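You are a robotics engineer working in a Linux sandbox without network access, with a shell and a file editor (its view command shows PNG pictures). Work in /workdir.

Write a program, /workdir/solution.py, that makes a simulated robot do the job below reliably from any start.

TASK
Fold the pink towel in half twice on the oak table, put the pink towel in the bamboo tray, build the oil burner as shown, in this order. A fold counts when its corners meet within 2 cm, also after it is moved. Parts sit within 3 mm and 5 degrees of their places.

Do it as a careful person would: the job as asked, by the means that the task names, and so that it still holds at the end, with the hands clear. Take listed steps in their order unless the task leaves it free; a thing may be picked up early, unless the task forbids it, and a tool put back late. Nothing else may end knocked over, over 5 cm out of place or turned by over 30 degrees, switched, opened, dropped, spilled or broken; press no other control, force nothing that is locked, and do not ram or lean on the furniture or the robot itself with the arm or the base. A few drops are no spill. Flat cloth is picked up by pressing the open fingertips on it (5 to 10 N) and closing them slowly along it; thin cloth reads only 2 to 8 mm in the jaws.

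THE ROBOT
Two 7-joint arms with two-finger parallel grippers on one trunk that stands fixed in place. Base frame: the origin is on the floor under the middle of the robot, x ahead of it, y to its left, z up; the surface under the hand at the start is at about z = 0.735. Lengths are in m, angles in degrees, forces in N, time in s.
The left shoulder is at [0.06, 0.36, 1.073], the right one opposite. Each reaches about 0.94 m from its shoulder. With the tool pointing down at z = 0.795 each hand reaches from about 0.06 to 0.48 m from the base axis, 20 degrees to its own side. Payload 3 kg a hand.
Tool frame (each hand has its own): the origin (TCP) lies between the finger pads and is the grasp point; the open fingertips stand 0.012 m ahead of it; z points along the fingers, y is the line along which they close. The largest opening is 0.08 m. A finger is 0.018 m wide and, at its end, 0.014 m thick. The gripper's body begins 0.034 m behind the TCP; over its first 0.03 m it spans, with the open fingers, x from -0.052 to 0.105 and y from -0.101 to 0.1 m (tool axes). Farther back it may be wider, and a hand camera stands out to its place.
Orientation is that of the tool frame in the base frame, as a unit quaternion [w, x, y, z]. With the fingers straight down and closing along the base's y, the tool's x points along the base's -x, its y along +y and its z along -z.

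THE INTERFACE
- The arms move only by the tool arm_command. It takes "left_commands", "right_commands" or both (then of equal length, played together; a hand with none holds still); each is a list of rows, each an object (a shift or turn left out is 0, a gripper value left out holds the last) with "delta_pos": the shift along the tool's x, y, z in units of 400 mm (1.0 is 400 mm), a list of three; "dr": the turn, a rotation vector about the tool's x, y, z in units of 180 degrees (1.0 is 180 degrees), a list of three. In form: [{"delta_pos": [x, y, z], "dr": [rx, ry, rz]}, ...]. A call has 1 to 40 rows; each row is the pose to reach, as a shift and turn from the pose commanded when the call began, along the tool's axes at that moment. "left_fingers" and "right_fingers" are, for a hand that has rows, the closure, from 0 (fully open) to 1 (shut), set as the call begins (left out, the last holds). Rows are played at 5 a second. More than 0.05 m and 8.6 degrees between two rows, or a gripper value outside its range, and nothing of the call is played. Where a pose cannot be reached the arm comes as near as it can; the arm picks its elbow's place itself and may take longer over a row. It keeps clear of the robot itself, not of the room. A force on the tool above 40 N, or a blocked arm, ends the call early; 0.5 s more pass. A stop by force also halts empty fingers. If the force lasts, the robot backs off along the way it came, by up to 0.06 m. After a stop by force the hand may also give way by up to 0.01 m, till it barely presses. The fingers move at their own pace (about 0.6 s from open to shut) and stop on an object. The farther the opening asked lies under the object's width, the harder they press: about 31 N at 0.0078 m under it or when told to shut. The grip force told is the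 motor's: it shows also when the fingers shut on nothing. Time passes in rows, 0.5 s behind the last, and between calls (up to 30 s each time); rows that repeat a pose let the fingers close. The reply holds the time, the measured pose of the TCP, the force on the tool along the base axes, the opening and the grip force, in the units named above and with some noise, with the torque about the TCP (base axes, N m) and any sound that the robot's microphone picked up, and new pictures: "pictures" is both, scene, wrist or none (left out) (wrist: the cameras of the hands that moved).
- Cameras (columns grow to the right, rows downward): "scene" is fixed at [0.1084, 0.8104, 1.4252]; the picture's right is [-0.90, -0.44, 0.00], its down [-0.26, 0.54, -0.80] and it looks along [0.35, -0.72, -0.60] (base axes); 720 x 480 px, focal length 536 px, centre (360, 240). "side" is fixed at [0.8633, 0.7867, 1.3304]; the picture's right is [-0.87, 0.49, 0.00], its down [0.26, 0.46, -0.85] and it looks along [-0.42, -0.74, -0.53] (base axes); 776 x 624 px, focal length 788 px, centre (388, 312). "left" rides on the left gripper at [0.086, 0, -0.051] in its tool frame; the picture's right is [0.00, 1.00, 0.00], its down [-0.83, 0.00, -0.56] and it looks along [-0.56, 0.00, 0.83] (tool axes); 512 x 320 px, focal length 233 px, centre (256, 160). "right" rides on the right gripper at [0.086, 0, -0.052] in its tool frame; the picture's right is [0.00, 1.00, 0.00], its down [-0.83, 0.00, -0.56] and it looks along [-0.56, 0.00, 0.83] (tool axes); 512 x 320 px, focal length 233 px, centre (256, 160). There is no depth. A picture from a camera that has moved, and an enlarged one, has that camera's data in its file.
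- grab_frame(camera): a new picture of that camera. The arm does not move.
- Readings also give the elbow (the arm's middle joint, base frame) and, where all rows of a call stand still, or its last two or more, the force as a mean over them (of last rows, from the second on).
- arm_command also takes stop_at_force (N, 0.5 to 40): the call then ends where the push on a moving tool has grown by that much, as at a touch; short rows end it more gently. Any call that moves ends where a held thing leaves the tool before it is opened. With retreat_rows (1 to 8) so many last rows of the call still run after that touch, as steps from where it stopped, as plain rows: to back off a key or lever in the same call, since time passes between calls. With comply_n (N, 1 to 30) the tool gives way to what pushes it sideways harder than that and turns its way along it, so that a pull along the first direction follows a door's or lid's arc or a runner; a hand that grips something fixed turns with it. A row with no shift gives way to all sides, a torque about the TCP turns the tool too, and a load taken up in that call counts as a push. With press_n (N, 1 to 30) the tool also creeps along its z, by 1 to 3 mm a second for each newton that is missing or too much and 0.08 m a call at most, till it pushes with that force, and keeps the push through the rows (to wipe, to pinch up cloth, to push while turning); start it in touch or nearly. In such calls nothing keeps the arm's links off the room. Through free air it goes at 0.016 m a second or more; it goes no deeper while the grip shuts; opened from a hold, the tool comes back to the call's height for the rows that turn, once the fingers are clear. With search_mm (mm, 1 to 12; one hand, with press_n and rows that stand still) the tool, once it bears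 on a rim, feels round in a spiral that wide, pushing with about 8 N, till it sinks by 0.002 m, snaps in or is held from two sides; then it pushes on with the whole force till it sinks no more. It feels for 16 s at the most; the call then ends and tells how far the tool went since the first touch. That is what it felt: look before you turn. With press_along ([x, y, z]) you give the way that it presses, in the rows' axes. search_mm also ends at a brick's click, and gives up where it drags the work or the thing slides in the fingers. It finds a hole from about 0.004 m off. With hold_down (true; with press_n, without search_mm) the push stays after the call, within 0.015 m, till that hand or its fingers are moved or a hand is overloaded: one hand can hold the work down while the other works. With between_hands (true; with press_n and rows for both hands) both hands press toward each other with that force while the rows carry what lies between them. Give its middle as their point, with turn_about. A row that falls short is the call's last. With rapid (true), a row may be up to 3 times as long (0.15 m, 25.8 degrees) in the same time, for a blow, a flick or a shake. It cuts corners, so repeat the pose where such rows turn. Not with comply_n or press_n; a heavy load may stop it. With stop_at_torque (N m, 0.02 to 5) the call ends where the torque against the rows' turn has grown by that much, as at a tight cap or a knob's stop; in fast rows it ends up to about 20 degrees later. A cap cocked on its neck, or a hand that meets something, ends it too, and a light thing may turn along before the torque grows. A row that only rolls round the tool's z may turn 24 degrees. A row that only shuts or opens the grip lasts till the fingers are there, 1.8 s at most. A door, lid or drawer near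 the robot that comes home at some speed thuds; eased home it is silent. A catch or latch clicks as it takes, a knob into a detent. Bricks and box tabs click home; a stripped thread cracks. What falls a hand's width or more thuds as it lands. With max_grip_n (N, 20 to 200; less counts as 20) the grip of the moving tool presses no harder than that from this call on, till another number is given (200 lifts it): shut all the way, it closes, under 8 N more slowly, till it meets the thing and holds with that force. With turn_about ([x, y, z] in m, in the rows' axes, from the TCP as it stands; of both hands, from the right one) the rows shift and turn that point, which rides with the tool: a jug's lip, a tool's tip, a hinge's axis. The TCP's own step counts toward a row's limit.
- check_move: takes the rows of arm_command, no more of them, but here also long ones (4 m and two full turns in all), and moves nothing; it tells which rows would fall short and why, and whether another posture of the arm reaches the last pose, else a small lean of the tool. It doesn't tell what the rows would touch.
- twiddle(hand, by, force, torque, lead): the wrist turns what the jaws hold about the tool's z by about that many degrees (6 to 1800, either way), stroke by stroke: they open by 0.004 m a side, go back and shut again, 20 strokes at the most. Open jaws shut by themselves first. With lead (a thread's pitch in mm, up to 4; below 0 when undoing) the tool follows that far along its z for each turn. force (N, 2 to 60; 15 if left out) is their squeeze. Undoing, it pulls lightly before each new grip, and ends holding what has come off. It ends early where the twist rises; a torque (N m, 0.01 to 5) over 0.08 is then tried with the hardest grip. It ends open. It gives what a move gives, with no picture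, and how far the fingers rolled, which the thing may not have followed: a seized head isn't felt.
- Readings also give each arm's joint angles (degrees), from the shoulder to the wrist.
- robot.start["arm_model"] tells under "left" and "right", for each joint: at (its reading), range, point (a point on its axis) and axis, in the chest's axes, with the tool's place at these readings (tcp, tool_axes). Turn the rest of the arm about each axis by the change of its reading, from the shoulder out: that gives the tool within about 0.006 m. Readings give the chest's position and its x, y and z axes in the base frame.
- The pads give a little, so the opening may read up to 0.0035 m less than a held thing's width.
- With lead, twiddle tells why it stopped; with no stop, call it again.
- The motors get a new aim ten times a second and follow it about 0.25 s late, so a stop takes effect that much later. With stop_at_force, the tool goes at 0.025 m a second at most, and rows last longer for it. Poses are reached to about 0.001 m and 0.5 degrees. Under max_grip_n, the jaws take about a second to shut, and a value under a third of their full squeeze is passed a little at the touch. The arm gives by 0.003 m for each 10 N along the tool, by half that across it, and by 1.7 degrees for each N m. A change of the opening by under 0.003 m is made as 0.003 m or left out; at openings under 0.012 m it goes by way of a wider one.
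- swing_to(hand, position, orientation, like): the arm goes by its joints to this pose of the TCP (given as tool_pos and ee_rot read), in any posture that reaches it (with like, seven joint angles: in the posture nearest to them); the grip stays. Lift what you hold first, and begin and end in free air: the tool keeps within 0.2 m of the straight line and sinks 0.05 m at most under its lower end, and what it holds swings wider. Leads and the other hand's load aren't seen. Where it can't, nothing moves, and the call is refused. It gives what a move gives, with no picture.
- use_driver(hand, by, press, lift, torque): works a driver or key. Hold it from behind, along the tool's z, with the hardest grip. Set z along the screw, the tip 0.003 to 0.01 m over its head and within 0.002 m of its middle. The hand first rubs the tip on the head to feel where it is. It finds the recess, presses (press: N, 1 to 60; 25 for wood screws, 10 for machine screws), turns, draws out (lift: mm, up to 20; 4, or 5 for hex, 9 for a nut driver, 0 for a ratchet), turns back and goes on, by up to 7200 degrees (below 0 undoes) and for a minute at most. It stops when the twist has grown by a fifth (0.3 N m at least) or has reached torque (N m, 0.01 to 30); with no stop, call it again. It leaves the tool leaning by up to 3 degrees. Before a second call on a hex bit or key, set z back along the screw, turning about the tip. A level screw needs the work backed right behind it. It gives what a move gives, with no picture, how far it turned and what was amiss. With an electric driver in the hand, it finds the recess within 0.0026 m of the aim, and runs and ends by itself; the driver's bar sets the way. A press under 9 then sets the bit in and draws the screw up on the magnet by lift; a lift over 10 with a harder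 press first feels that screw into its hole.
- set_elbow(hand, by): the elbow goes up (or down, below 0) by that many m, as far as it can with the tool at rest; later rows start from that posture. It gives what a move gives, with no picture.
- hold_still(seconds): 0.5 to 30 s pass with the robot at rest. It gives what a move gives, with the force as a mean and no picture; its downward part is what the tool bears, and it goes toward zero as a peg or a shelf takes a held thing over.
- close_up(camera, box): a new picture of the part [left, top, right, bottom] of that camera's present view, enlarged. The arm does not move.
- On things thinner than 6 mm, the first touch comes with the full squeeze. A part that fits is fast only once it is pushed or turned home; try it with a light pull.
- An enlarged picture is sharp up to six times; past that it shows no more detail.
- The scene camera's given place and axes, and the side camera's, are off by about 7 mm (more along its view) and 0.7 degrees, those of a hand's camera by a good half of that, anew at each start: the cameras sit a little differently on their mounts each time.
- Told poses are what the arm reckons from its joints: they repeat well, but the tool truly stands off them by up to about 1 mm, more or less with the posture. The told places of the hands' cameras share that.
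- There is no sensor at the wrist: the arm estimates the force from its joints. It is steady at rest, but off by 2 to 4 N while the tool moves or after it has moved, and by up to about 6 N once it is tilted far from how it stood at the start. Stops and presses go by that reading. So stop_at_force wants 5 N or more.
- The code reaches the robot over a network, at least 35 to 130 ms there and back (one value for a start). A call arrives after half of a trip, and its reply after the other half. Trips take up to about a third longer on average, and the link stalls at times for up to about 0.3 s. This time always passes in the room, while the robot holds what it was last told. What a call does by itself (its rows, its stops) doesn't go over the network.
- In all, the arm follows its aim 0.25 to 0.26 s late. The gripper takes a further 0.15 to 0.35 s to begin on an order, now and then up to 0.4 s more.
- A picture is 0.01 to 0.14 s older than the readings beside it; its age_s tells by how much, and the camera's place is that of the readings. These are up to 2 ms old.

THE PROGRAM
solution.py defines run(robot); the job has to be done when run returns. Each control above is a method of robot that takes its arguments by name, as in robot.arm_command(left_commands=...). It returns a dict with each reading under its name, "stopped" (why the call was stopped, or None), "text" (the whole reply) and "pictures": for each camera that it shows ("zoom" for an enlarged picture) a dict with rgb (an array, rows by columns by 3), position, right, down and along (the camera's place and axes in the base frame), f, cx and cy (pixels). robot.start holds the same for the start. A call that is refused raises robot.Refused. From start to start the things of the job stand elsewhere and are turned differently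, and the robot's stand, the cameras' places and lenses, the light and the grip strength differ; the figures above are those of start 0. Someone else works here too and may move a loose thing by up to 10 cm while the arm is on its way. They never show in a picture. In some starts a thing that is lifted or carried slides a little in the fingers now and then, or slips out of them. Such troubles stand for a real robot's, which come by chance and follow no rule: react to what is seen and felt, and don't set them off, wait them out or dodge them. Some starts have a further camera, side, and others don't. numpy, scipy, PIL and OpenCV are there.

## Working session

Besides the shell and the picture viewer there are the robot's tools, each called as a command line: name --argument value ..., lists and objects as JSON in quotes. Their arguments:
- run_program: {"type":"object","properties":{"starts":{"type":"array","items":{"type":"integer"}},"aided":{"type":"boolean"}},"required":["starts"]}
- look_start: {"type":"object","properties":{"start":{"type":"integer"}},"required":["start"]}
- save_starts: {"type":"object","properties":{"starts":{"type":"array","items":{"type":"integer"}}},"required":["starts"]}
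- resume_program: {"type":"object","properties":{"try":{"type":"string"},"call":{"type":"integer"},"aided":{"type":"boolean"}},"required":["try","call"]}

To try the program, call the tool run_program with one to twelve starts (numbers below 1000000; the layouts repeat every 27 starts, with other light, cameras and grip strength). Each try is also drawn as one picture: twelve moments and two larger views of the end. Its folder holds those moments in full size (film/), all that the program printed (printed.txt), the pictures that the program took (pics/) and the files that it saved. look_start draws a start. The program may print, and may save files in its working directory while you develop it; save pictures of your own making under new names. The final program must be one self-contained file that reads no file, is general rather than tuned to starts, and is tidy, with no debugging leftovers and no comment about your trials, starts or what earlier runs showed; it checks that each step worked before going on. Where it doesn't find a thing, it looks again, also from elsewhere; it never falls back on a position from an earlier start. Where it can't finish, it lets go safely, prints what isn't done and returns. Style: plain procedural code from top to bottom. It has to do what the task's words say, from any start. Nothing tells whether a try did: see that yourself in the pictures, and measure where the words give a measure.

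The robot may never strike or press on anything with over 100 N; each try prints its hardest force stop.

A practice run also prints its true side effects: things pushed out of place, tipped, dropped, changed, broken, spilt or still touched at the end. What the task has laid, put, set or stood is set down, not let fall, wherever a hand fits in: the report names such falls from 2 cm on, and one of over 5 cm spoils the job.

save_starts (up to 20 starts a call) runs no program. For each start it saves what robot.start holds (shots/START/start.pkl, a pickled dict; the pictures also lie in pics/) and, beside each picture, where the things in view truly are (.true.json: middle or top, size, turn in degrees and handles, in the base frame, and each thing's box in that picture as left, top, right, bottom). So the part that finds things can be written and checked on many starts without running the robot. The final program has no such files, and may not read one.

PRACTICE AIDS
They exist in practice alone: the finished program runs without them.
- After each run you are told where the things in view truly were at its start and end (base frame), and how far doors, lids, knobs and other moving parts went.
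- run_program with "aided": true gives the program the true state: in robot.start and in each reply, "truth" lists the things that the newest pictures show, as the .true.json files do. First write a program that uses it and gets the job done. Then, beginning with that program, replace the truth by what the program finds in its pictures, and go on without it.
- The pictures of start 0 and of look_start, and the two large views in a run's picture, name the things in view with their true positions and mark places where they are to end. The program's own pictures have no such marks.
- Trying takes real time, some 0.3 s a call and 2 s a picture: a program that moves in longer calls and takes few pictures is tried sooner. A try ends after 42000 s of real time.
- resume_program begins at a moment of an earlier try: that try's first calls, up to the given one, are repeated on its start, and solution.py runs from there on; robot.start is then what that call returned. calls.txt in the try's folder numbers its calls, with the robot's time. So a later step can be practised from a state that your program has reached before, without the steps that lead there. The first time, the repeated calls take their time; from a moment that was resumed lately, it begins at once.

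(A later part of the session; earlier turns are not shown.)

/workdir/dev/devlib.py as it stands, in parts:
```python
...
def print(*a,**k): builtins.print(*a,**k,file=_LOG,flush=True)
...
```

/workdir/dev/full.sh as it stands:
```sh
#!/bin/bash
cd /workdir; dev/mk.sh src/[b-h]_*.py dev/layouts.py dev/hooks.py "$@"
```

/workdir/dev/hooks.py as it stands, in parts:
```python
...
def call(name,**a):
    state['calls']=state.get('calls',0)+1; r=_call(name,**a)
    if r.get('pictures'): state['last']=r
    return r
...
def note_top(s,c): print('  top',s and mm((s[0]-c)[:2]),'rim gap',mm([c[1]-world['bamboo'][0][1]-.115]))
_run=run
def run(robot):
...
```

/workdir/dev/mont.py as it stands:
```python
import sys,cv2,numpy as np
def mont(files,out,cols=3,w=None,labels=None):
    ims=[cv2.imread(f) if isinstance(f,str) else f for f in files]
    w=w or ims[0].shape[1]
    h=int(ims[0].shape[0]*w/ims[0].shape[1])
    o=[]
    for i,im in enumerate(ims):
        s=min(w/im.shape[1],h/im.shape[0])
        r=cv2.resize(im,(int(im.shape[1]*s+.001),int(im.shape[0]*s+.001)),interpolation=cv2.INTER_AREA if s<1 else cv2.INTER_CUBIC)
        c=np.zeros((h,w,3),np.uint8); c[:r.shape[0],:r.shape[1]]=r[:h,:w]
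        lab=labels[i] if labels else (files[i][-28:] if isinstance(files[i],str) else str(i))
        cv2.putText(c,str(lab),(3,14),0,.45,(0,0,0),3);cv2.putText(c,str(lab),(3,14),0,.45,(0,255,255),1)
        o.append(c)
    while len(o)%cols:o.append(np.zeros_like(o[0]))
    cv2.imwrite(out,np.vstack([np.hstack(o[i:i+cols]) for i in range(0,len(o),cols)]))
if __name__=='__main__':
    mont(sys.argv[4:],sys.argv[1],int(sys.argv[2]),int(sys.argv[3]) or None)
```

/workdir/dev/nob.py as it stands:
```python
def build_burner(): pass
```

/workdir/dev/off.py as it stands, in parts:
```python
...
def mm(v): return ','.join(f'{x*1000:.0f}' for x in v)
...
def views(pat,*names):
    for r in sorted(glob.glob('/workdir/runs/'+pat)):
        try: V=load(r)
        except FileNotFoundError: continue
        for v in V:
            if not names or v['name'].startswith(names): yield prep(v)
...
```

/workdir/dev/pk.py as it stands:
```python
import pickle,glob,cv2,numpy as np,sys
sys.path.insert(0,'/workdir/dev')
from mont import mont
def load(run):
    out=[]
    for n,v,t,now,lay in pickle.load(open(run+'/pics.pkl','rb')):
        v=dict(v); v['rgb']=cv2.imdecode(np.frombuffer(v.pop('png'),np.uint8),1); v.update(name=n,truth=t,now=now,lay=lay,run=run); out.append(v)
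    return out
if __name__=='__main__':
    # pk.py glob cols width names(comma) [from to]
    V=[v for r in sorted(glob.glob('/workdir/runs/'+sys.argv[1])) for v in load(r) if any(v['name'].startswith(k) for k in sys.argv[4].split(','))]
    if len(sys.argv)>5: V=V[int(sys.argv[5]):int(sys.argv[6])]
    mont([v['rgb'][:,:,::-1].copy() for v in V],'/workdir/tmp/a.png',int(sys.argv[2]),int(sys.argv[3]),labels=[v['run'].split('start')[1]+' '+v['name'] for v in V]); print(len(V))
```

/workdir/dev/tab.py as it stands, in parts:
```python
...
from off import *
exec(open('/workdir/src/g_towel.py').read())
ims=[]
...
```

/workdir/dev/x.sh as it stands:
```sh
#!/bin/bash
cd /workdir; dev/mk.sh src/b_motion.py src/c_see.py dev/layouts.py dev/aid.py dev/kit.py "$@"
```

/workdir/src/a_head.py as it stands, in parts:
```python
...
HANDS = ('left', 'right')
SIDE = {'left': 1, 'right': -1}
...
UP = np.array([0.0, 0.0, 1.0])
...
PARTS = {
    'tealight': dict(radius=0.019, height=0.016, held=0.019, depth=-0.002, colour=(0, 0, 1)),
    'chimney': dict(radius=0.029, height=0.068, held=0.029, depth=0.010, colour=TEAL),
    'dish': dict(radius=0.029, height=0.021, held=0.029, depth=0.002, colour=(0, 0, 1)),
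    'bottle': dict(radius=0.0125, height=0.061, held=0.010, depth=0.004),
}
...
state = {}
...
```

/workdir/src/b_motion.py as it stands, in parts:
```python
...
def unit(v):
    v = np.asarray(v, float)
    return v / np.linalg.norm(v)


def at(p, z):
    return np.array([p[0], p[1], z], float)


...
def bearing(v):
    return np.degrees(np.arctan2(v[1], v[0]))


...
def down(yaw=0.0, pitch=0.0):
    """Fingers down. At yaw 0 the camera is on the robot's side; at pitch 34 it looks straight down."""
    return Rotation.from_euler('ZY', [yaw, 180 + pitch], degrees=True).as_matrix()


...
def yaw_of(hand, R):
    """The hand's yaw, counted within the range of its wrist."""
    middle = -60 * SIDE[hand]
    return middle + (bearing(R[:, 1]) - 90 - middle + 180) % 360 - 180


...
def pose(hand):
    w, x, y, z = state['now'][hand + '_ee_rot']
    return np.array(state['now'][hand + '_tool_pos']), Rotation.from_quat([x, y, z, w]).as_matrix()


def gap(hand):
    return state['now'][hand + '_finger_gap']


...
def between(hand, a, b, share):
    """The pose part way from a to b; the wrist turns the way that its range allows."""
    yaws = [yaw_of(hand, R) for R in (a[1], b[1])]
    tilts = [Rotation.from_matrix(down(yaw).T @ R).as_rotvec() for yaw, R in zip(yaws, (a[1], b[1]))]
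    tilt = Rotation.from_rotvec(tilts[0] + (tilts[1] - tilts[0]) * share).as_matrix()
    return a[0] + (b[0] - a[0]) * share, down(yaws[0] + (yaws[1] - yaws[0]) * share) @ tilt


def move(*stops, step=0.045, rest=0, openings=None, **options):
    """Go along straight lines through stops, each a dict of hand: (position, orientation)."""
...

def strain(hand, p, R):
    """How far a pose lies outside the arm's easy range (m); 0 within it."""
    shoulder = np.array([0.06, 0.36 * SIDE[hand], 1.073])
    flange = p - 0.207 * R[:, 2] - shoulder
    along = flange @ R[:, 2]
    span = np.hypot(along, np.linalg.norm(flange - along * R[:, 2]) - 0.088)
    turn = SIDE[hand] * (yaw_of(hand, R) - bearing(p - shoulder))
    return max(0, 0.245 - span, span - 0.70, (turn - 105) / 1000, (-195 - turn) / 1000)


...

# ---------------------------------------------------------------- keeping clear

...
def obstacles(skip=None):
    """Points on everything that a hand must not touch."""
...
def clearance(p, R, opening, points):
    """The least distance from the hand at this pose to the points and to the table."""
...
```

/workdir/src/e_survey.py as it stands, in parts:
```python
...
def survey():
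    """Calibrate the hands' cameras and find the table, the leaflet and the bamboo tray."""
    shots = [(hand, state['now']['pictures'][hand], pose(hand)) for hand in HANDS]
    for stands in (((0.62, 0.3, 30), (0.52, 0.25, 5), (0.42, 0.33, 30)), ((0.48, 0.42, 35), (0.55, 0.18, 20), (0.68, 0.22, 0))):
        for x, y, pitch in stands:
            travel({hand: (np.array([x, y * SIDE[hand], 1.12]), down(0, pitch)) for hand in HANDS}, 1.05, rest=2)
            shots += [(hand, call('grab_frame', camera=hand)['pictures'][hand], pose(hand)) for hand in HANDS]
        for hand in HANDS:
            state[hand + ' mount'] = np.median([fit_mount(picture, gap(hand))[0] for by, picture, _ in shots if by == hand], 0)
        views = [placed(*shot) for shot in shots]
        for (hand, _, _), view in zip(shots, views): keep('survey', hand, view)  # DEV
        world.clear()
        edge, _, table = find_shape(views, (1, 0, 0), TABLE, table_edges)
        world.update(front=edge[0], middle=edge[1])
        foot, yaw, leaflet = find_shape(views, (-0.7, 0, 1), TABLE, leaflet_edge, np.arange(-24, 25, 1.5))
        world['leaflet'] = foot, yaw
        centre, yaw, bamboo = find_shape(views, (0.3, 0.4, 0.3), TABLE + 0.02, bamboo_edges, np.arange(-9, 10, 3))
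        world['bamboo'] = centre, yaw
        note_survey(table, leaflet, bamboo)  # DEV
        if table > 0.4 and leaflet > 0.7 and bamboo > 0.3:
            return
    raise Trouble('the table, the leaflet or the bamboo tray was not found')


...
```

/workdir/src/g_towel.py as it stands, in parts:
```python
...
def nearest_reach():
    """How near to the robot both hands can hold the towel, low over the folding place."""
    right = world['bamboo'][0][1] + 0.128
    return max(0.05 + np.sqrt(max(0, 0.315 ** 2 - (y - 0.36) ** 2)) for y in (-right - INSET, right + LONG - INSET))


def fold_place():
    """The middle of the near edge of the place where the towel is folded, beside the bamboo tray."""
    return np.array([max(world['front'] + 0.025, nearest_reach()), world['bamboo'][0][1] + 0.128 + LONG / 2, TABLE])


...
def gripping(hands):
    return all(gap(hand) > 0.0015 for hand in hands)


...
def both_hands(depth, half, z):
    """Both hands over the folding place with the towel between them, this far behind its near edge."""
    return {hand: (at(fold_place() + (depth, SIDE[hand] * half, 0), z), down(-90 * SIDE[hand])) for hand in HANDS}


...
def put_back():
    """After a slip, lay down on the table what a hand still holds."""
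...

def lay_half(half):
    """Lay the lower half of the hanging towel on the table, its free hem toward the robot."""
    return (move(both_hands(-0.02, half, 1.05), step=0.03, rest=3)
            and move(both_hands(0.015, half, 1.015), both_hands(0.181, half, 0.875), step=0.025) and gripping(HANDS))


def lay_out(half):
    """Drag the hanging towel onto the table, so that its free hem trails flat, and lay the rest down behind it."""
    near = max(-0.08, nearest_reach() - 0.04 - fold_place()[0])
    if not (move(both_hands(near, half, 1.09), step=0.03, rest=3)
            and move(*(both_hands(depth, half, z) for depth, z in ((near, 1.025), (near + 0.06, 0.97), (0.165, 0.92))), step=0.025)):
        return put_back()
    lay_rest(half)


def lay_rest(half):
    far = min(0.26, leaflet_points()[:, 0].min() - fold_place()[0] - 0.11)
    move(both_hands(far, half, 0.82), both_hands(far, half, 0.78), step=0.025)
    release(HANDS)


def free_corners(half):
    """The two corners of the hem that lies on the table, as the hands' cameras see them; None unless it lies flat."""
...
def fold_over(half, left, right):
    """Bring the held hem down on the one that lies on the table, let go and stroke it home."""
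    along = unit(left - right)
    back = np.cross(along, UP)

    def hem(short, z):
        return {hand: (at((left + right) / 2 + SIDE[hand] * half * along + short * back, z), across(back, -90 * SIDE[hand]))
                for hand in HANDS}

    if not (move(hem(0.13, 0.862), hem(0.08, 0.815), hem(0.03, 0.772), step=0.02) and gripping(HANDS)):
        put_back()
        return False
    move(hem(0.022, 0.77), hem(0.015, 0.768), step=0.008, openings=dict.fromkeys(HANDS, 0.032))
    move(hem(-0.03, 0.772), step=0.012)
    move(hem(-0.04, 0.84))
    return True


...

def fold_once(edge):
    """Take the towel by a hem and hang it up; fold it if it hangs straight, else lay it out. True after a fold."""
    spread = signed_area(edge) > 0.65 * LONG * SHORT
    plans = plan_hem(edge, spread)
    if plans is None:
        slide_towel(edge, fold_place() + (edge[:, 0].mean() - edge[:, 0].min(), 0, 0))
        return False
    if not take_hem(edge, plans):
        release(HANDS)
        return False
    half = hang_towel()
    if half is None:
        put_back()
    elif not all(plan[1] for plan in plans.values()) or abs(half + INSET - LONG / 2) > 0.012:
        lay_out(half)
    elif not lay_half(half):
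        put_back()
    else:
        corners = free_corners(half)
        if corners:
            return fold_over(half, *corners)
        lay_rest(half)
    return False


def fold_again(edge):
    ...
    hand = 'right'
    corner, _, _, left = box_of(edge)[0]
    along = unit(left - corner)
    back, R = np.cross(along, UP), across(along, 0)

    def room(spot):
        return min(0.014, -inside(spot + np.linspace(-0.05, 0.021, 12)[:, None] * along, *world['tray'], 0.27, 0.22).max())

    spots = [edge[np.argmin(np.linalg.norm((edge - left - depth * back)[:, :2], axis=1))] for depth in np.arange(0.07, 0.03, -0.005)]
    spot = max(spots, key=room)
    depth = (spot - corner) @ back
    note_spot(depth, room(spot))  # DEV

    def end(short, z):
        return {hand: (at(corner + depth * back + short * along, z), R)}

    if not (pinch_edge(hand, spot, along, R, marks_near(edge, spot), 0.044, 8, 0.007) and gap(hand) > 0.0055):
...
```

```bash
cd /workdir && python3 - <<'E'
import sys; sys.path.insert(0,'dev')
from off import *
for r in ('027_start2','027_start8'):
  for v in views(r):
    h=v['hand']; n=v['now']; p,R=v['tool']
    if v['lay']['call']>(17 if r[-1]=='2' else 110): print(v['name'],v['lay']['call'],h,mm(p),f"yaw {yaw_of(h,R):.0f} pitch {np.degrees(np.arcsin(R[2,0])):.0f}",n[h+'_joint angles'],n[h+'_elbow'])
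import pickle
s=pickle.load(open(sorted(glob.glob('shots/*/start.pkl'))[0],'rb')); print(s['arm_model']['left'])
E
grep -n "" runs/027_start8/calls.txt | sed -n 136,146p | cut -c1-200
```

```text
parts 18 left 546,59,1041 yaw -0 pitch 30 [19.4, 23.0, 9.0, 90.1, 10.3, 94.0, 26.7] [0.2429, 0.2822, 1.3319]
heap 21 right 598,-111,1034 yaw 0 pitch 21 [22.1, 21.8, 0.1, 91.9, 7.6, 86.0, 20.2] [0.2389, -0.2868, 1.3361]
pre tealight 24 left 486,91,814 yaw -100 pitch -20 [25.0, 20.4, 6.7, 136.5, 47.3, 22.3, -112.6] [0.2261, 0.2719, 1.341]
at tealight 27 left 489,94,755 yaw -100 pitch -20 [23.2, 30.3, 9.0, 132.3, 54.3, 17.5, -121.3] [0.2659, 0.2579, 1.3051]
pre bottle 35 left 486,189,832 yaw 50 pitch -20 [50.9, 34.5, -19.5, 112.9, 163.6, -33.0, -81.5] [0.235, 0.1889, 1.2889]
parts 37 left 485,190,842 yaw 50 pitch -20 [51.2, 32.9, -19.8, 113.9, 163.0, -33.0, -81.1] [0.2301, 0.1931, 1.2959]
parts 39 left 484,191,850 yaw 49 pitch -20 [51.7, 31.0, -20.2, 115.3, 162.1, -32.7, -80.8] [0.2239, 0.1979, 1.3039]
parts 41 left 483,192,858 yaw 50 pitch -20 [52.1, 29.7, -20.5, 116.0, 161.4, -33.0, -80.3] [0.2201, 0.2009, 1.3091]
parts 43 left 482,193,869 yaw 49 pitch -20 [54.7, 28.4, -24.1, 116.6, 164.4, -32.8, -84.1] [0.2131, 0.203, 1.3149]
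parts 45 left 481,194,878 yaw 49 pitch -20 [55.3, 26.7, -24.5, 117.5, 163.6, -32.9, -83.5] [0.2069, 0.2081, 1.321]
parts 47 left 480,195,887 yaw 48 pitch -21 [56.4, 25.0, -25.3, 118.8, 162.2, -32.7, -82.5] [0.201, 0.2121, 1.3279]
parts 49 left 479,196,894 yaw 48 pitch -21 [56.8, 23.7, -25.6, 119.5, 161.5, -32.8, -81.9] [0.197, 0.2162, 1.3331]
parts 51 left 479,198,899 yaw 48 pitch -21 [58.8, 23.5, -28.4, 119.4, 163.6, -33.1, -84.3] [0.1929, 0.2161, 1.3339]
spread 113 right 524,-59,1046 yaw -0 pitch 21 [78.1, 21.5, -55.6, 102.0, 25.4, 86.9, 15.3] [0.1591, -0.2181, 1.35]
hover 116 left 378,109,811 yaw -90 pitch -0 [11.7, 11.8, 20.7, 155.1, -34.4, 11.6, -24.5] [0.191, 0.303, 1.3668]
hover 125 right 394,-251,810 yaw 91 pitch -0 [116.1, -23.5, -114.0, 159.0, -76.6, 21.8, -17.6] [0.1971, -0.4682, 1.3492]
half 137 left 520,118,875 yaw -90 pitch -0 [-7.3, 16.7, 33.9, 133.3, -16.6, 33.8, -50.9] [0.2209, 0.334, 1.3561]
half 138 right 521,-238,876 yaw 90 pitch 0 [118.7, -30.7, -107.2, 138.8, -47.6, 41.8, -41.9] [0.217, -0.4819, 1.3319]
strip 145 right 299,-226,772 yaw 88 pitch -0 [135.4, -22.7, -129.4, 164.8, -89.7, 17.1, 5.6] [0.2262, -0.434, 1.3441]
strip 147 right 299,-226,772 yaw 88 pitch -0 [135.4, -22.7, -129.4, 164.8, -89.7, 17.1, 5.6] [0.2262, -0.434, 1.3441]
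strip 149 right 299,-226,772 yaw 88 pitch -0 [135.4, -22.7, -129.4, 164.8, -89.7, 17.1, 5.6] [0.2262, -0.434, 1.3441]
strip 151 right 299,-226,772 yaw 88 pitch -0 [135.4, -22.7, -129.4, 164.8, -89.7, 17.1, 5.6] [0.2262, -0.434, 1.3441]
{'at': [7.08, 6.95, 5.9, 107.79, -0.78, 65.3, 13.28], 'range': [[-164.0, 164.0], [-99.0, 99.0], [-164.0, 164.0], [6.0, 174.0], [-164.0, 164.0], [-33.0, 179.0], [-209.0, 119.0]], 'point': [[0.06, 0.36, 0.0], [0.06, 0.36, 0.0], [0.0979, 0.3553, 0.3137], [0.1777, 0.3368, 0.3038], [0.5511, 0.25, 0.2182], [0.5511, 0.25, 0.2182], [0.6367, 0.2298, 0.1112]], 'axis': [[0.0, 0.0, -1.0], [0.1232, 0.9924, 0.0], [-0.12, 0.0149, -0.9927], [0.2239, 0.9745, -0.0124], [-0.8842, 0.2085, 0.4179], [0.2294, 0.9733, -0.0001], [0.0001, 0.0, 1.0]], 'slides': [False, False, False, False, False, False, False], 'tcp': [0.6367, 0.2298, 0.0112], 'tool_axes': [[-1.0, -0.0004, 0.0001], [-0.0004, 1.0, 0.0], [-0.0001, 0.0, -1.0]]}
136:136 254.5 s arm_command
137:137 254.6 s grab_frame
138:138 254.8 s grab_frame
139:139 258.0 s arm_command
140:140 259.2 s arm_command
141:141 260.6 s arm_command
142:142 261.5 s arm_command
143:143 265.9 s arm_command
144:144 266.8 s arm_command
145:145 266.9 s grab_frame
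146:146 267.8 s arm_command
```

```bash
cd /workdir && python3 dev/pk.py 027_start24 4 480 survey 0 8; cp tmp/a.png tmp/b.png;  python3 dev/pk.py 027_start14 4 480 spread,hover,half,strip,top,packet,tray
```

```text
8
17
```

View /workdir/tmp/a.png

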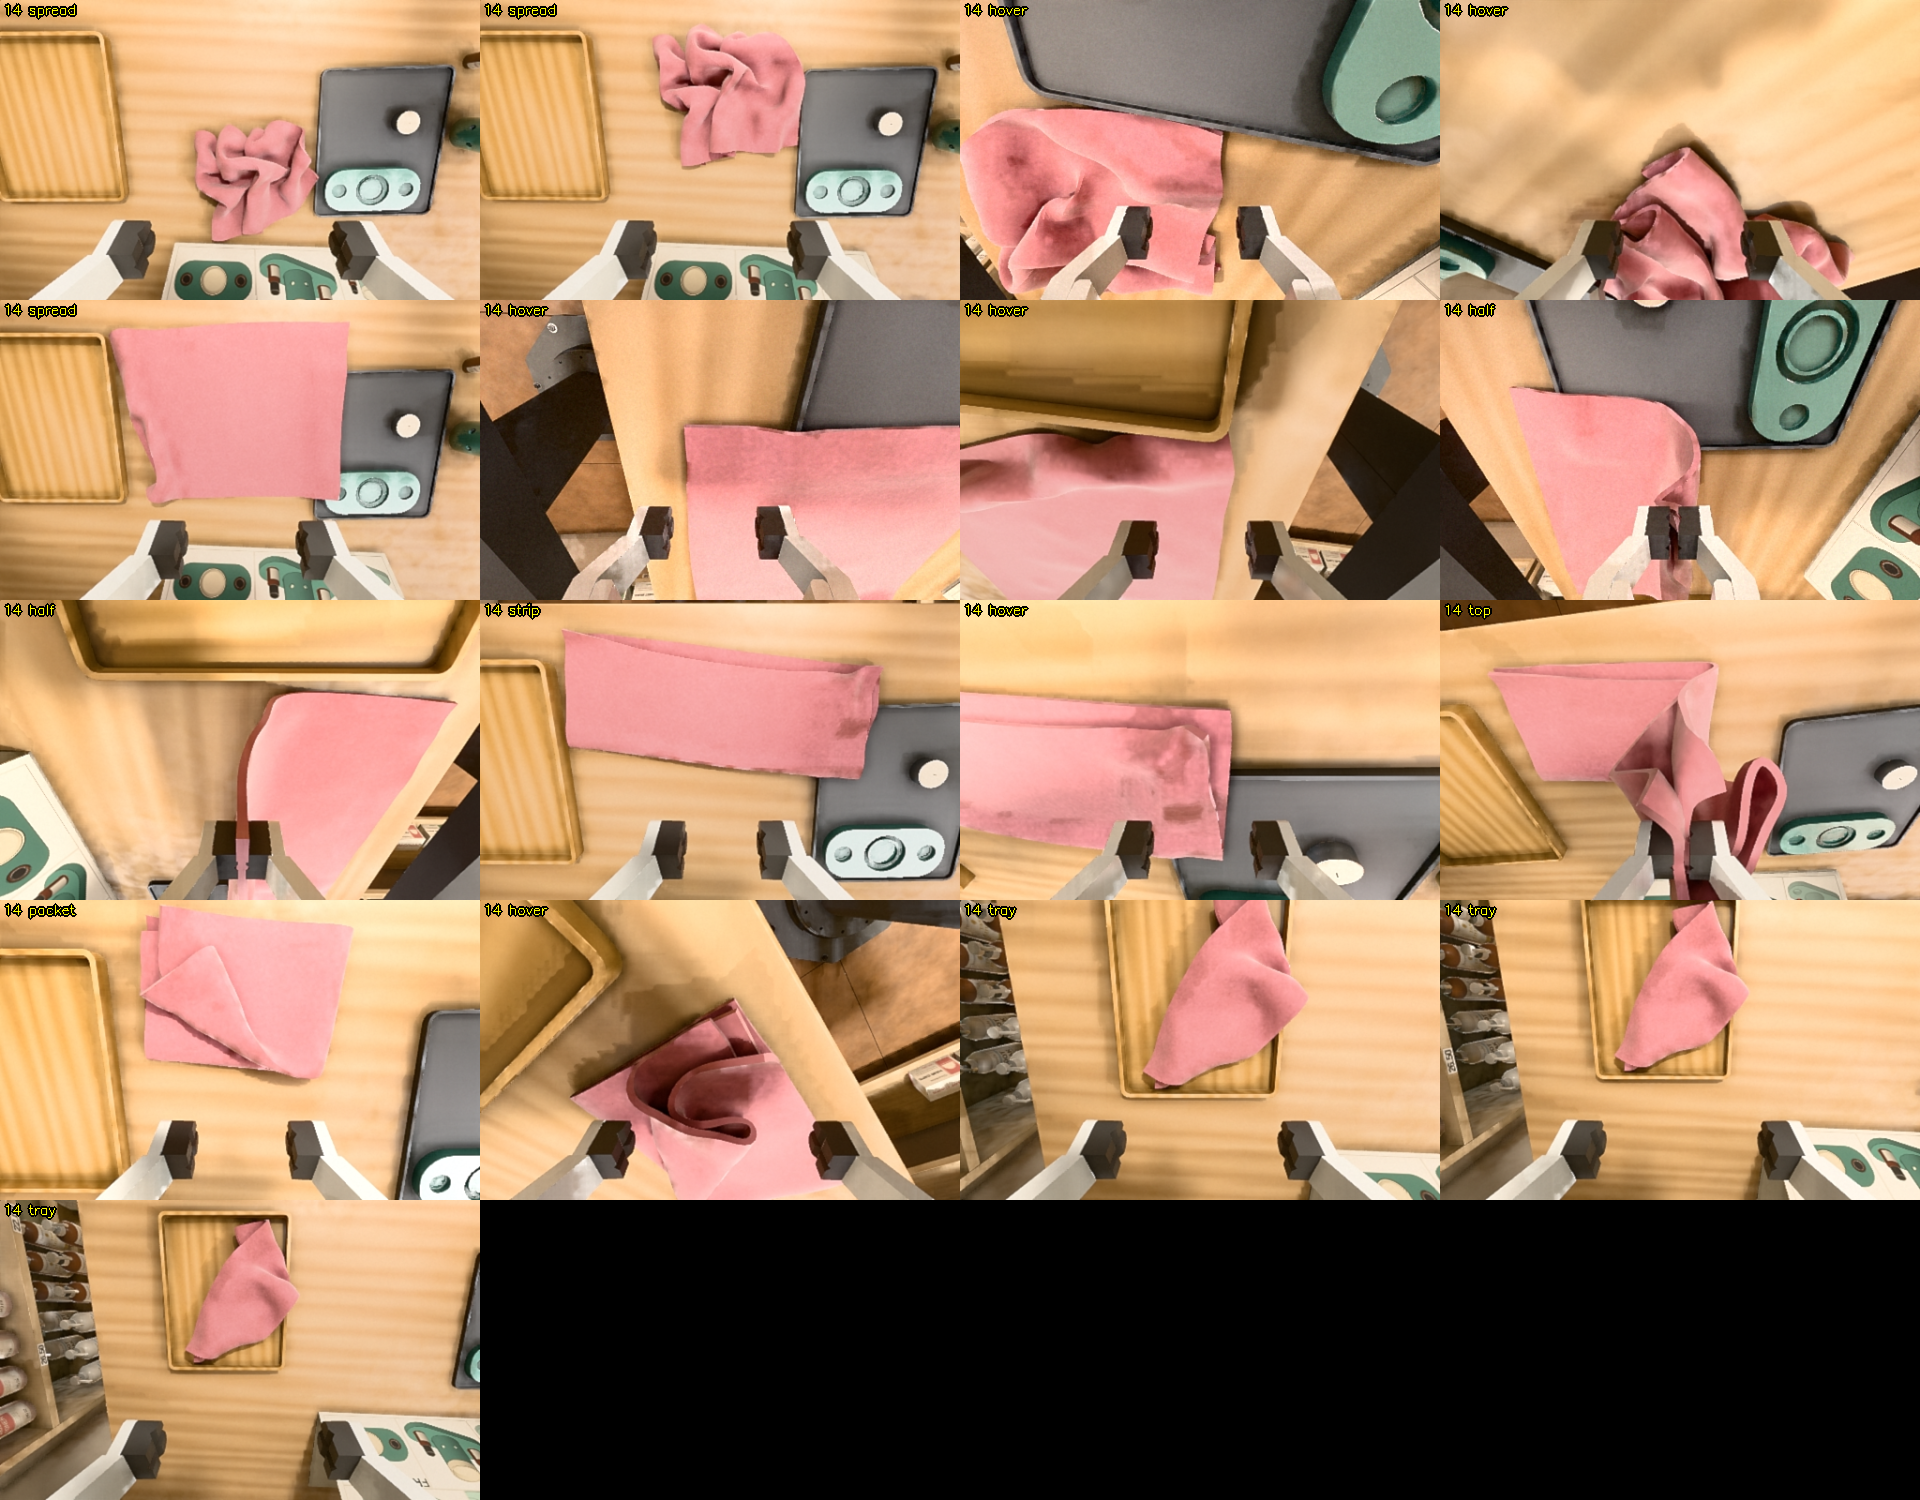

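View /workdir/tmp/b.png

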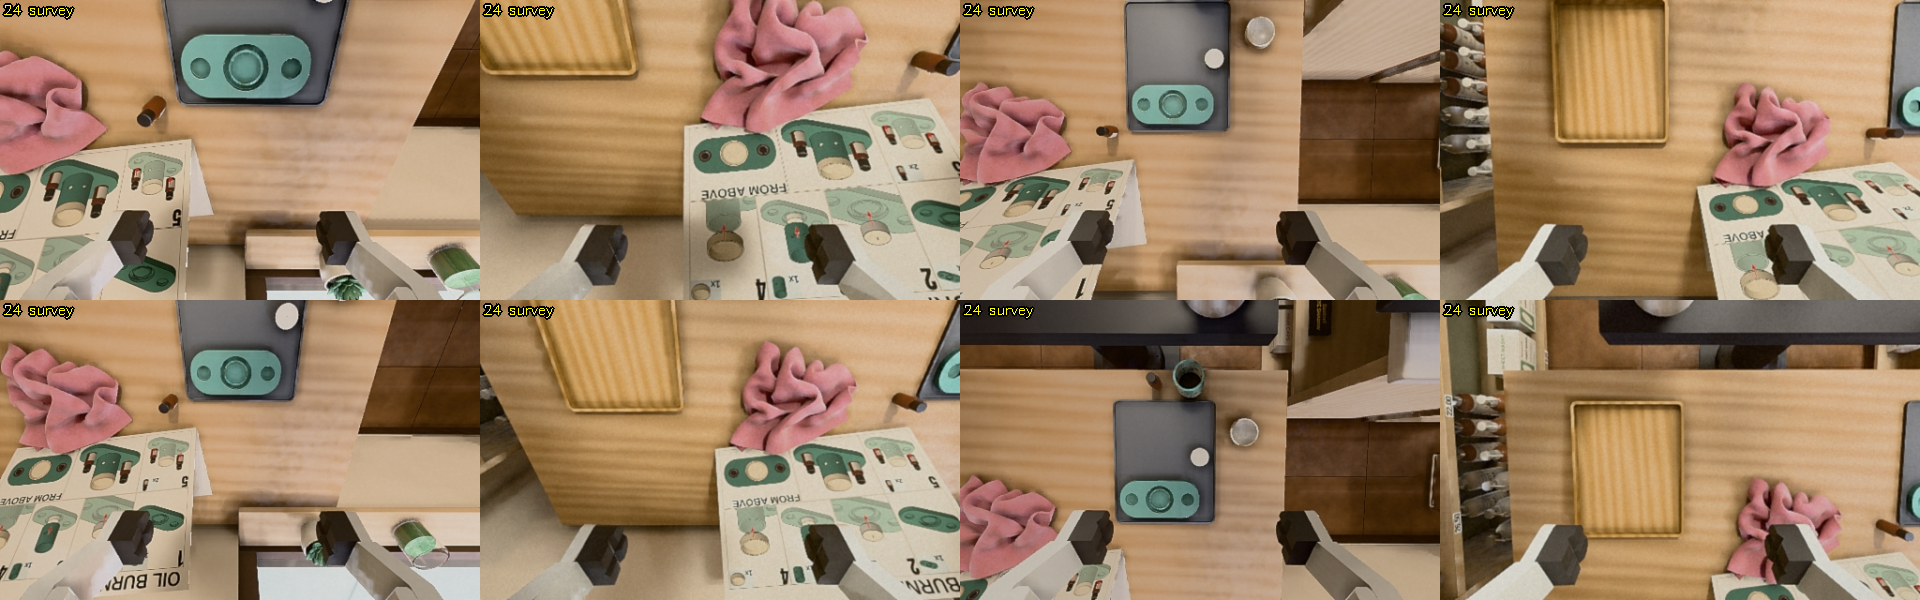

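```bash
cd /workdir && python3 - <<'E'
s=open('src/b_motion.py').read()
a=s.index('def strain'); b=s.index('# ---------------------------------------------------------------- keeping clear')
s=s[:a]+'''def shoulder(hand):
    return np.array([0.06, 0.36 * SIDE[hand], 1.073])


def arm_shape(hand, p, R):
    """With the elbow up: the distance from the shoulder to the wrist, and how far the wrist is bent (degrees)."""
    flange = p - 0.207 * R[:, 2] - shoulder(hand)
    out = unit(at(flange, 0))
    wrist = flange - 0.088 * unit(out - (out @ R[:, 2]) * R[:, 2])
    span = np.linalg.norm(wrist)
    dip = np.arccos(min(1, (span ** 2 + 0.0476) / (0.7856 * span))) - np.arcsin(wrist[2] / span)
    return span, 78 - np.degrees(dip + np.arcsin(out @ R[:, 2]))


def strain(hand, p, R):
    """How far a pose lies outside the arm's easy range (m); 0 within it."""
    span, bend = arm_shape(hand, p, R)
    turn = SIDE[hand] * (yaw_of(hand, R) - bearing(p - shoulder(hand)))
    return max(0, 0.245 - span, span - 0.70, (-12 - bend) / 1000, (turn - 105) / 1000, (-195 - turn) / 1000)


def parking(hand):
    return np.array([0.52, 0.46 * SIDE[hand], 1.1]), down(-60 * SIDE[hand])


def crossing_room(hand, goal, z, points, load):
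    """The least room that the hand and the part in it have on the way to a goal at the height z.

    Turning the hand far with a nearly straight wrist winds the forearm up, and counts as a lack of room."""
    ends = [(at(p, max(p[2], z)), R) for p, R in (pose(hand), goal)]
    turn = abs(yaw_of(hand, goal[1]) - yaw_of(hand, ends[0][1]))
    room = 1.0
    for share in np.linspace(0, 1, 21)[1:-1]:
        p, R = between(hand, *ends, share)
        room = min(room, clearance(p, R, gap(hand), points), 0.015 + (arm_shape(hand, p, R)[1] - min(35, turn / 2)) / 4000)
        if load:
            shape = PARTS[load['kind']]
            high = points[(points[:, 2] > p[2] - shape['height'] - 0.012) & (points[:, 2] < p[2])]
            room = min(room, np.linalg.norm((high - p)[:, :2], axis=1).min(initial=1) - shape['radius'])
    return room


def cross_over(goals, height, openings=None, rest=0, load=None):
    """Rise to this height, or higher if something is in the way, cross over and come down to the goals."""
    if 'bamboo' in world:
        points = obstacles(load)
        height = max(np.arange(height, 1.1, 0.015), default=height,
                     key=lambda z: min(0.015, *(crossing_room(hand, goals[hand], z, points, load) for hand in goals)))
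    up, over = {}, {}
    for hand, (p, R) in goals.items():
        p0, R0 = pose(hand)
        up[hand] = at(p0, max(p0[2], height)), R0
        over[hand] = at(p, max(p[2], height)), R
    stops = [stop for stop, before in ((up, {h: pose(h) for h in goals}), (over, up), (goals, over))
             if stop is over or any(np.linalg.norm(stop[h][0] - before[h][0]) > 0.001 for h in goals)]
    return move(*stops, step=0.03 if load else 0.045, openings=openings, rest=rest)


def unwind(hand):
    """Take an arm up into free air and swing it back into its usual posture."""
    for _ in range(15):
        p, R = pose(hand)
        if p[2] > 0.93:
            break
        out = unit(at(p - shoulder(hand), 0)) * (arm_shape(hand, p, R)[0] < 0.27)
        move({hand: (p + 0.025 * out + 0.04 * UP, R)})
    home = np.array([0.6, 0.28 * SIDE[hand], 1.12])
    cross_over({hand: (home, down())}, 1.05)
    note_joints('unwind', hand)  # DEV
    try:
        call('swing_to', hand=hand, position=home.tolist(), orientation=[0, 0, 1, 0], like=state['robot'].start[hand + '_joint angles'])
    except state['robot'].Refused:
        pass
    note_joints('  to', hand)  # DEV


def travel(goals, height=0.92, openings=None, rest=0, load=None):
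    """Cross over to the goals. Empty hands that fall short are unwound and try once more."""
    if cross_over(goals, height, openings, rest, load):
        return True
    if load or state['now']['stopped']:
        return False
    for hand in goals:
        unwind(hand)
    return cross_over(goals, height, openings, rest)


def rise(hands, by):
    return move({hand: (pose(hand)[0] + UP * by, pose(hand)[1]) for hand in hands}, step=0.025)


def wound_up(hand):
    joints = state['now'][hand + '_joint angles']
    return abs(joints[2]) > 40 or abs(joints[4]) > 80


def park(*hands):
    away = [hand for hand in hands if np.linalg.norm(pose(hand)[0] - parking(hand)[0]) > 0.02]
    for hand in away:
        if wound_up(hand):
            unwind(hand)
        travel({hand: parking(hand)}, 0.95)


'''+s[b:]
open('src/b_motion.py','w').write(s)

s=open('src/e_survey.py').read()
s=s.replace("table > 0.4 and leaflet > 0.7 and bamboo > 0.3","table > 0.4 and leaflet > enough and bamboo > 0.3")
s=s.replace("    for stands in (((0.62, 0.3, 30), (0.52, 0.25, 5), (0.42, 0.33, 30)), ((0.48, 0.42, 35), (0.55, 0.18, 20), (0.68, 0.22, 0))):\n",
"    for enough, stands in ((0.7, ((0.62, 0.3, 30), (0.52, 0.25, 5), (0.42, 0.33, 30))),\n                           (0.4, ((0.48, 0.42, 35), (0.55, 0.18, 20), (0.68, 0.22, 0)))):\n")
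open('src/e_survey.py','w').write(s)

s=open('src/g_towel.py').read()
a=s.index('def lay_half'); b=s.index('def lay_out')
s=s[:a]+'''def lay_half(half, deeper):
    """Lay the lower half of the hanging towel on the table, its free hem toward the robot."""
    def hands(depth, z):
        return {hand: both_hands(depth + shift, half, z)[hand] for hand, shift in zip(HANDS, deeper)}

    return (move(hands(0.02, 1.06), hands(-0.015, 1.06), step=0.03, rest=3)
            and move(hands(0.02, 1.015), hands(0.186, 0.875), step=0.025) and gripping(HANDS))


'''+s[b:]
s=s.replace('''    elif not lay_half(half):
        put_back()
    else:
        corners = free_corners(half)
        if corners:
            return fold_over(half, *corners)
        lay_rest(half)
    return False
''','''    else:
        return lay_and_fold(half)
    return False
''')
s=s.replace('''def fold_once(edge):''','''def lay_and_fold(half):
    """Lay the free hem on its place, again if it lands off, and fold the held one onto it. True after a fold."""
    deeper = np.zeros(2)
    for attempt in range(3):
        if not lay_half(half, deeper):
            put_back()
            return False
        corners = free_corners(half)
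        if corners:
            off = np.array([corner[0] for corner in corners]) - fold_place()[0] - 0.005
            if np.abs(off).max() < 0.012 + 0.015 * attempt:
                return fold_over(half, *corners)
            deeper = np.clip(deeper - off, -0.03, 0.03)
    lay_rest(half)
    return False


def fold_once(edge):''')
s=s.replace("    move(hem(-0.04, 0.84))\n","    move(hem(-0.03, 0.8), hem(0.03, 0.86))\n")
s=s.replace("np.arange(0.07, 0.03, -0.005)","np.arange(0.07, 0.048, -0.005)")
s=s.replace("max(0, 0.315 ** 2","max(0, 0.32 ** 2")
open('src/g_towel.py','w').write(s)
h=open('dev/hooks.py').read()
h=h.replace("_run=run","def note_joints(t,h): print(f\"  {t} {h[0]} {np.round(state['now'][h+'_joint angles']).astype(int).tolist()}\",end='\\n' if 'to' in t else '')\n_run=run")
open('dev/hooks.py','w').write(h)
E
dev/full.sh dev/nob.py
```

```text
(no output)
```

run_program --starts '[2,8,14,24]' --aided true

```text
start 2: the program ran to its end; ended at 339 s after 193 calls; force stops 0; side effects: none; picture: runs/028_start2/film.png
truly, at the start (base frame, m): pink towel middle [0.55, -0.074, 0.754], its own corners [[0.551, -0.006, 0.738], [0.428, -0.101, 0.738], [0.634, -0.185, 0.74], [0.641, 0.035, 0.741]], 34% lying open; oak table top [0.685, -0.09, 0.735], turned -90.0 degrees; bamboo tray top [0.545, -0.435, 0.74], turned -90.0 degrees; burner base middle [0.613, 0.245, 0.746], turned -90.0 degrees; unlit tealight middle [0.49, 0.094, 0.743], turned -142.0 degrees; burner chimney middle [0.748, 0.223, 0.769], turned -14.0 degrees; oil dish middle [0.482, 0.295, 0.749], turned 95.0 degrees; geranium oil bottle middle [0.432, 0.41, 0.765], turned -139.0 degrees; geranium oil bottle middle [0.462, 0.034, 0.765], turned 160.0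 degrees; burner parts tray middle [0.535, 0.255, 0.739], turned -90.0 degrees; bamboo tray middle [0.545, -0.435, 0.745], turned -90.0 degrees; oil burner leaflet middle [0.824, -0.043, 0.868], turned -93.0 degrees
truly, at the end (base frame, m): pink towel middle [0.561, -0.431, 0.757], its own corners [[0.658, -0.514, 0.749], [0.632, -0.508, 0.749], [0.639, -0.511, 0.743], [0.642, -0.511, 0.761]], 23% lying open; oak table top [0.685, -0.09, 0.735], turned -90.0 degrees; bamboo tray top [0.545, -0.435, 0.74], turned -90.0 degrees; burner base middle [0.613, 0.245, 0.746], turned -90.0 degrees; unlit tealight middle [0.487, 0.187, 0.747], turned 98.0 degrees; burner chimney middle [0.748, 0.223, 0.769], turned -14.0 degrees; oil dish middle [0.482, 0.295, 0.749], turned 95.0 degrees; geranium oil bottle middle [0.432, 0.41, 0.765], turned -139.0 degrees; geranium oil bottle middle [0.527, 0.388, 0.765], turned 160.0 degrees; bamboo tray middle [0.545, -0.435, 0.745], turned -90.0 degrees; burner parts tray middle [0.535, 0.255, 0.739], turned -90.0 degrees
truly, parts that move: foot soak pump slides from 0 (shut) to 13 (open) mm: -0 at the start, -0 to -0 on the way, -0 at the end

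start 8: the program ran to its end; ended at 334 s after 181 calls; force stops 1, the hardest at 50 N; side effects: none; picture: runs/028_start8/film.png
truly, at the start (base frame, m): pink towel middle [0.531, -0.011, 0.754], its own corners [[0.498, 0.057, 0.738], [0.431, -0.084, 0.738], [0.66, -0.074, 0.739], [0.541, 0.123, 0.738]], 33% lying open; oak table top [0.635, -0.04, 0.735], turned -90.0 degrees; bamboo tray top [0.495, -0.385, 0.74], turned -90.0 degrees; burner base middle [0.563, 0.295, 0.746], turned -90.0 degrees; unlit tealight middle [0.483, 0.228, 0.747], turned -147.0 degrees; burner chimney middle [0.391, 0.335, 0.773], turned -169.0 degrees; oil dish middle [0.396, 0.109, 0.745], turned 22.0 degrees; geranium oil bottle middle [0.681, 0.257, 0.765], turned 138.0 degrees; geranium oil bottle middle [0.33, 0.258, 0.765], turned 41.0 degrees; burner parts tray middle [0.485, 0.305, 0.739], turned -90.0 degrees; oil burner leaflet middle [0.848, -0.075, 0.868], turned -93.0 degrees; bamboo tray middle [0.495, -0.385, 0.745], turned -90.0 degrees
truly, at the end (base frame, m): pink towel middle [0.502, -0.372, 0.758], its own corners [[0.602, -0.469, 0.77], [0.478, -0.253, 0.759], [0.609, -0.437, 0.743], [0.619, -0.442, 0.765]], 28% lying open; oak table top [0.635, -0.04, 0.735], turned -90.0 degrees; bamboo tray top [0.495, -0.385, 0.74], turned -90.0 degrees; burner base middle [0.563, 0.295, 0.746], turned -90.0 degrees; unlit tealight middle [0.483, 0.228, 0.747], turned -147.0 degrees; burner chimney middle [0.391, 0.335, 0.773], turned -169.0 degrees; oil dish middle [0.396, 0.242, 0.749], turned -68.0 degrees; geranium oil bottle middle [0.677, 0.282, 0.765], turned 138.0 degrees; geranium oil bottle middle [0.395, 0.442, 0.765],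 turned 12.0 degrees; face scrub tube middle [0.564, -0.812, 1.125], turned -179.0 degrees; bamboo tray middle [0.495, -0.385, 0.745], turned -90.0 degrees; face scrub tube middle [0.647, -0.81, 1.125], turned -179.0 degrees; burner parts tray middle [0.485, 0.305, 0.739], turned -90.0 degrees; day cream jar middle [0.349, -0.822, 1.077], turned -179.0 degrees; face scrub tube middle [0.726, -0.81, 1.125], turned 179.0 degrees; face scrub tube middle [0.562, -0.871, 1.125], turned -178.0 degrees

start 14: the program ran to its end; ended at 347 s after 188 calls; force stops 0; side effects: none; picture: runs/028_start14/film.png
truly, at the start (base frame, m): pink towel middle [0.593, 0.058, 0.754], its own corners [[0.547, 0.117, 0.738], [0.511, -0.036, 0.738], [0.724, 0.027, 0.74], [0.595, 0.181, 0.751]], 32% lying open; oak table top [0.635, 0.06, 0.735], turned -90.0 degrees; bamboo tray top [0.495, -0.285, 0.74], turned -90.0 degrees; burner base middle [0.618, 0.281, 0.746], turned -89.0 degrees; unlit tealight middle [0.499, 0.272, 0.747], turned 32.0 degrees; burner chimney middle [0.517, 0.343, 0.773], turned -89.0 degrees; oil dish middle [0.338, 0.194, 0.745], turned 5.0 degrees; geranium oil bottle middle [0.365, 0.315, 0.765], turned 80.0 degrees; geranium oil bottle middle [0.386, 0.573, 0.765], turned -41.0 degrees; bamboo tray middle [0.495, -0.285, 0.745], turned -90.0 degrees; burner parts tray middle [0.54, 0.289, 0.739], turned -89.0 degrees; oil burner leaflet middle [0.839, 0.116, 0.868], turned -92.0 degrees
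truly, at the end (base frame, m): pink towel middle [0.412, 0.035, 0.742], its own corners [[0.333, 0.223, 0.746], [0.347, -0.161, 0.749], [0.348, -0.157, 0.738], [0.337, 0.232, 0.738]], 51% lying open; oak table top [0.635, 0.06, 0.735], turned -90.0 degrees; bamboo tray top [0.495, -0.285, 0.74], turned -90.0 degrees; burner base middle [0.618, 0.281, 0.746], turned -89.0 degrees; unlit tealight middle [0.499, 0.322, 0.747], turned 13.0 degrees; burner chimney middle [0.519, 0.442, 0.769], turned -89.0 degrees; oil dish middle [0.459, 0.503, 0.745], turned -127.0 degrees; geranium oil bottle middle [0.399, 0.421, 0.765], turned 80.0 degrees; geranium oil bottle middle [0.386, 0.573, 0.765], turned -41.0 degrees; face scrub tube middle [0.564, -0.712, 1.125], turned -179.0 degrees; face scrub tube middle [0.647, -0.71, 1.125], turned -179.0 degrees; face scrub tube middle [0.562, -0.771, 1.125], turned -178.0 degrees; face scrub tube middle [0.476, -0.773, 1.125], turned 178.0 degrees; face scrub tube middle [0.725, -0.711, 1.125], turned 179.0 degrees; face scrub tube middle [0.646, -0.773, 1.125], turned 178.0 degrees; face scrub tube middle [0.728, -0.773, 1.125], turned -178.0 degrees
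truly, parts that move: till cash key slides from 0 (shut) to 2 (open) mm: -0 at the start, -0 to -0 on the way, -0 at the end

start 24: the program ran to its end; ended at 230 s after 142 calls; force stops 0; side effects: none; picture: runs/028_start24/film.png
truly, at the start (base frame, m): pink towel middle [0.572, -0.109, 0.755], its own corners [[0.552, -0.04, 0.738], [0.464, -0.167, 0.738], [0.681, -0.201, 0.757], [0.612, 0.022, 0.738]], 32% lying open; oak table top [0.585, -0.09, 0.735], turned -90.0 degrees; bamboo tray top [0.445, -0.435, 0.74], turned -90.0 degrees; burner base middle [0.513, 0.245, 0.746], turned -90.0 degrees; unlit tealight middle [0.421, 0.331, 0.747], turned -151.0 degrees; burner chimney middle [0.265, 0.31, 0.769], turned 115.0 degrees; oil dish middle [0.368, 0.424, 0.745], turned 72.0 degrees; geranium oil bottle middle [0.267, 0.239, 0.765], turned -2.0 degrees; geranium oil bottle middle [0.568, 0.113, 0.765], turned 105.0 degrees; burner parts tray middle [0.435, 0.255, 0.739], turned -90.0 degrees; oil burner leaflet middle [0.751, -0.039, 0.868], turned -83.0 degrees; bamboo tray middle [0.445, -0.435, 0.745], turned -90.0 degrees
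truly, at the end (base frame, m): pink towel middle [0.493, -0.115, 0.749], its own corners [[0.447, -0.037, 0.738], [0.359, -0.178, 0.738], [0.607, -0.207, 0.741], [0.614, 0.026, 0.74]], 45% lying open; oak table top [0.585, -0.09, 0.735], turned -90.0 degrees; bamboo tray top [0.445, -0.435, 0.74], turned -90.0 degrees; burner base middle [0.513, 0.245, 0.746], turned -90.0 degrees; unlit tealight middle [0.421, 0.331, 0.747], turned -151.0 degrees; burner chimney middle [0.265, 0.31, 0.769], turned 115.0 degrees; oil dish middle [0.368, 0.424, 0.745], turned 72.0 degrees; geranium oil bottle middle [0.267, 0.239, 0.765], turned -2.0 degrees; geranium oil bottle middle [0.609, 0.232, 0.765], turned 85.0 degrees; bamboo tray middle [0.445, -0.435, 0.745], turned -90.0 degrees; face scrub tube middle [0.514, -0.862, 1.125], turned -179.0 degrees; face scrub tube middle [0.597, -0.86, 1.125], turned -179.0 degrees; burner parts tray middle [0.435, 0.255, 0.739], turned -90.0 degrees; face scrub tube middle [0.676, -0.86, 1.125], turned 179.0 degrees
```

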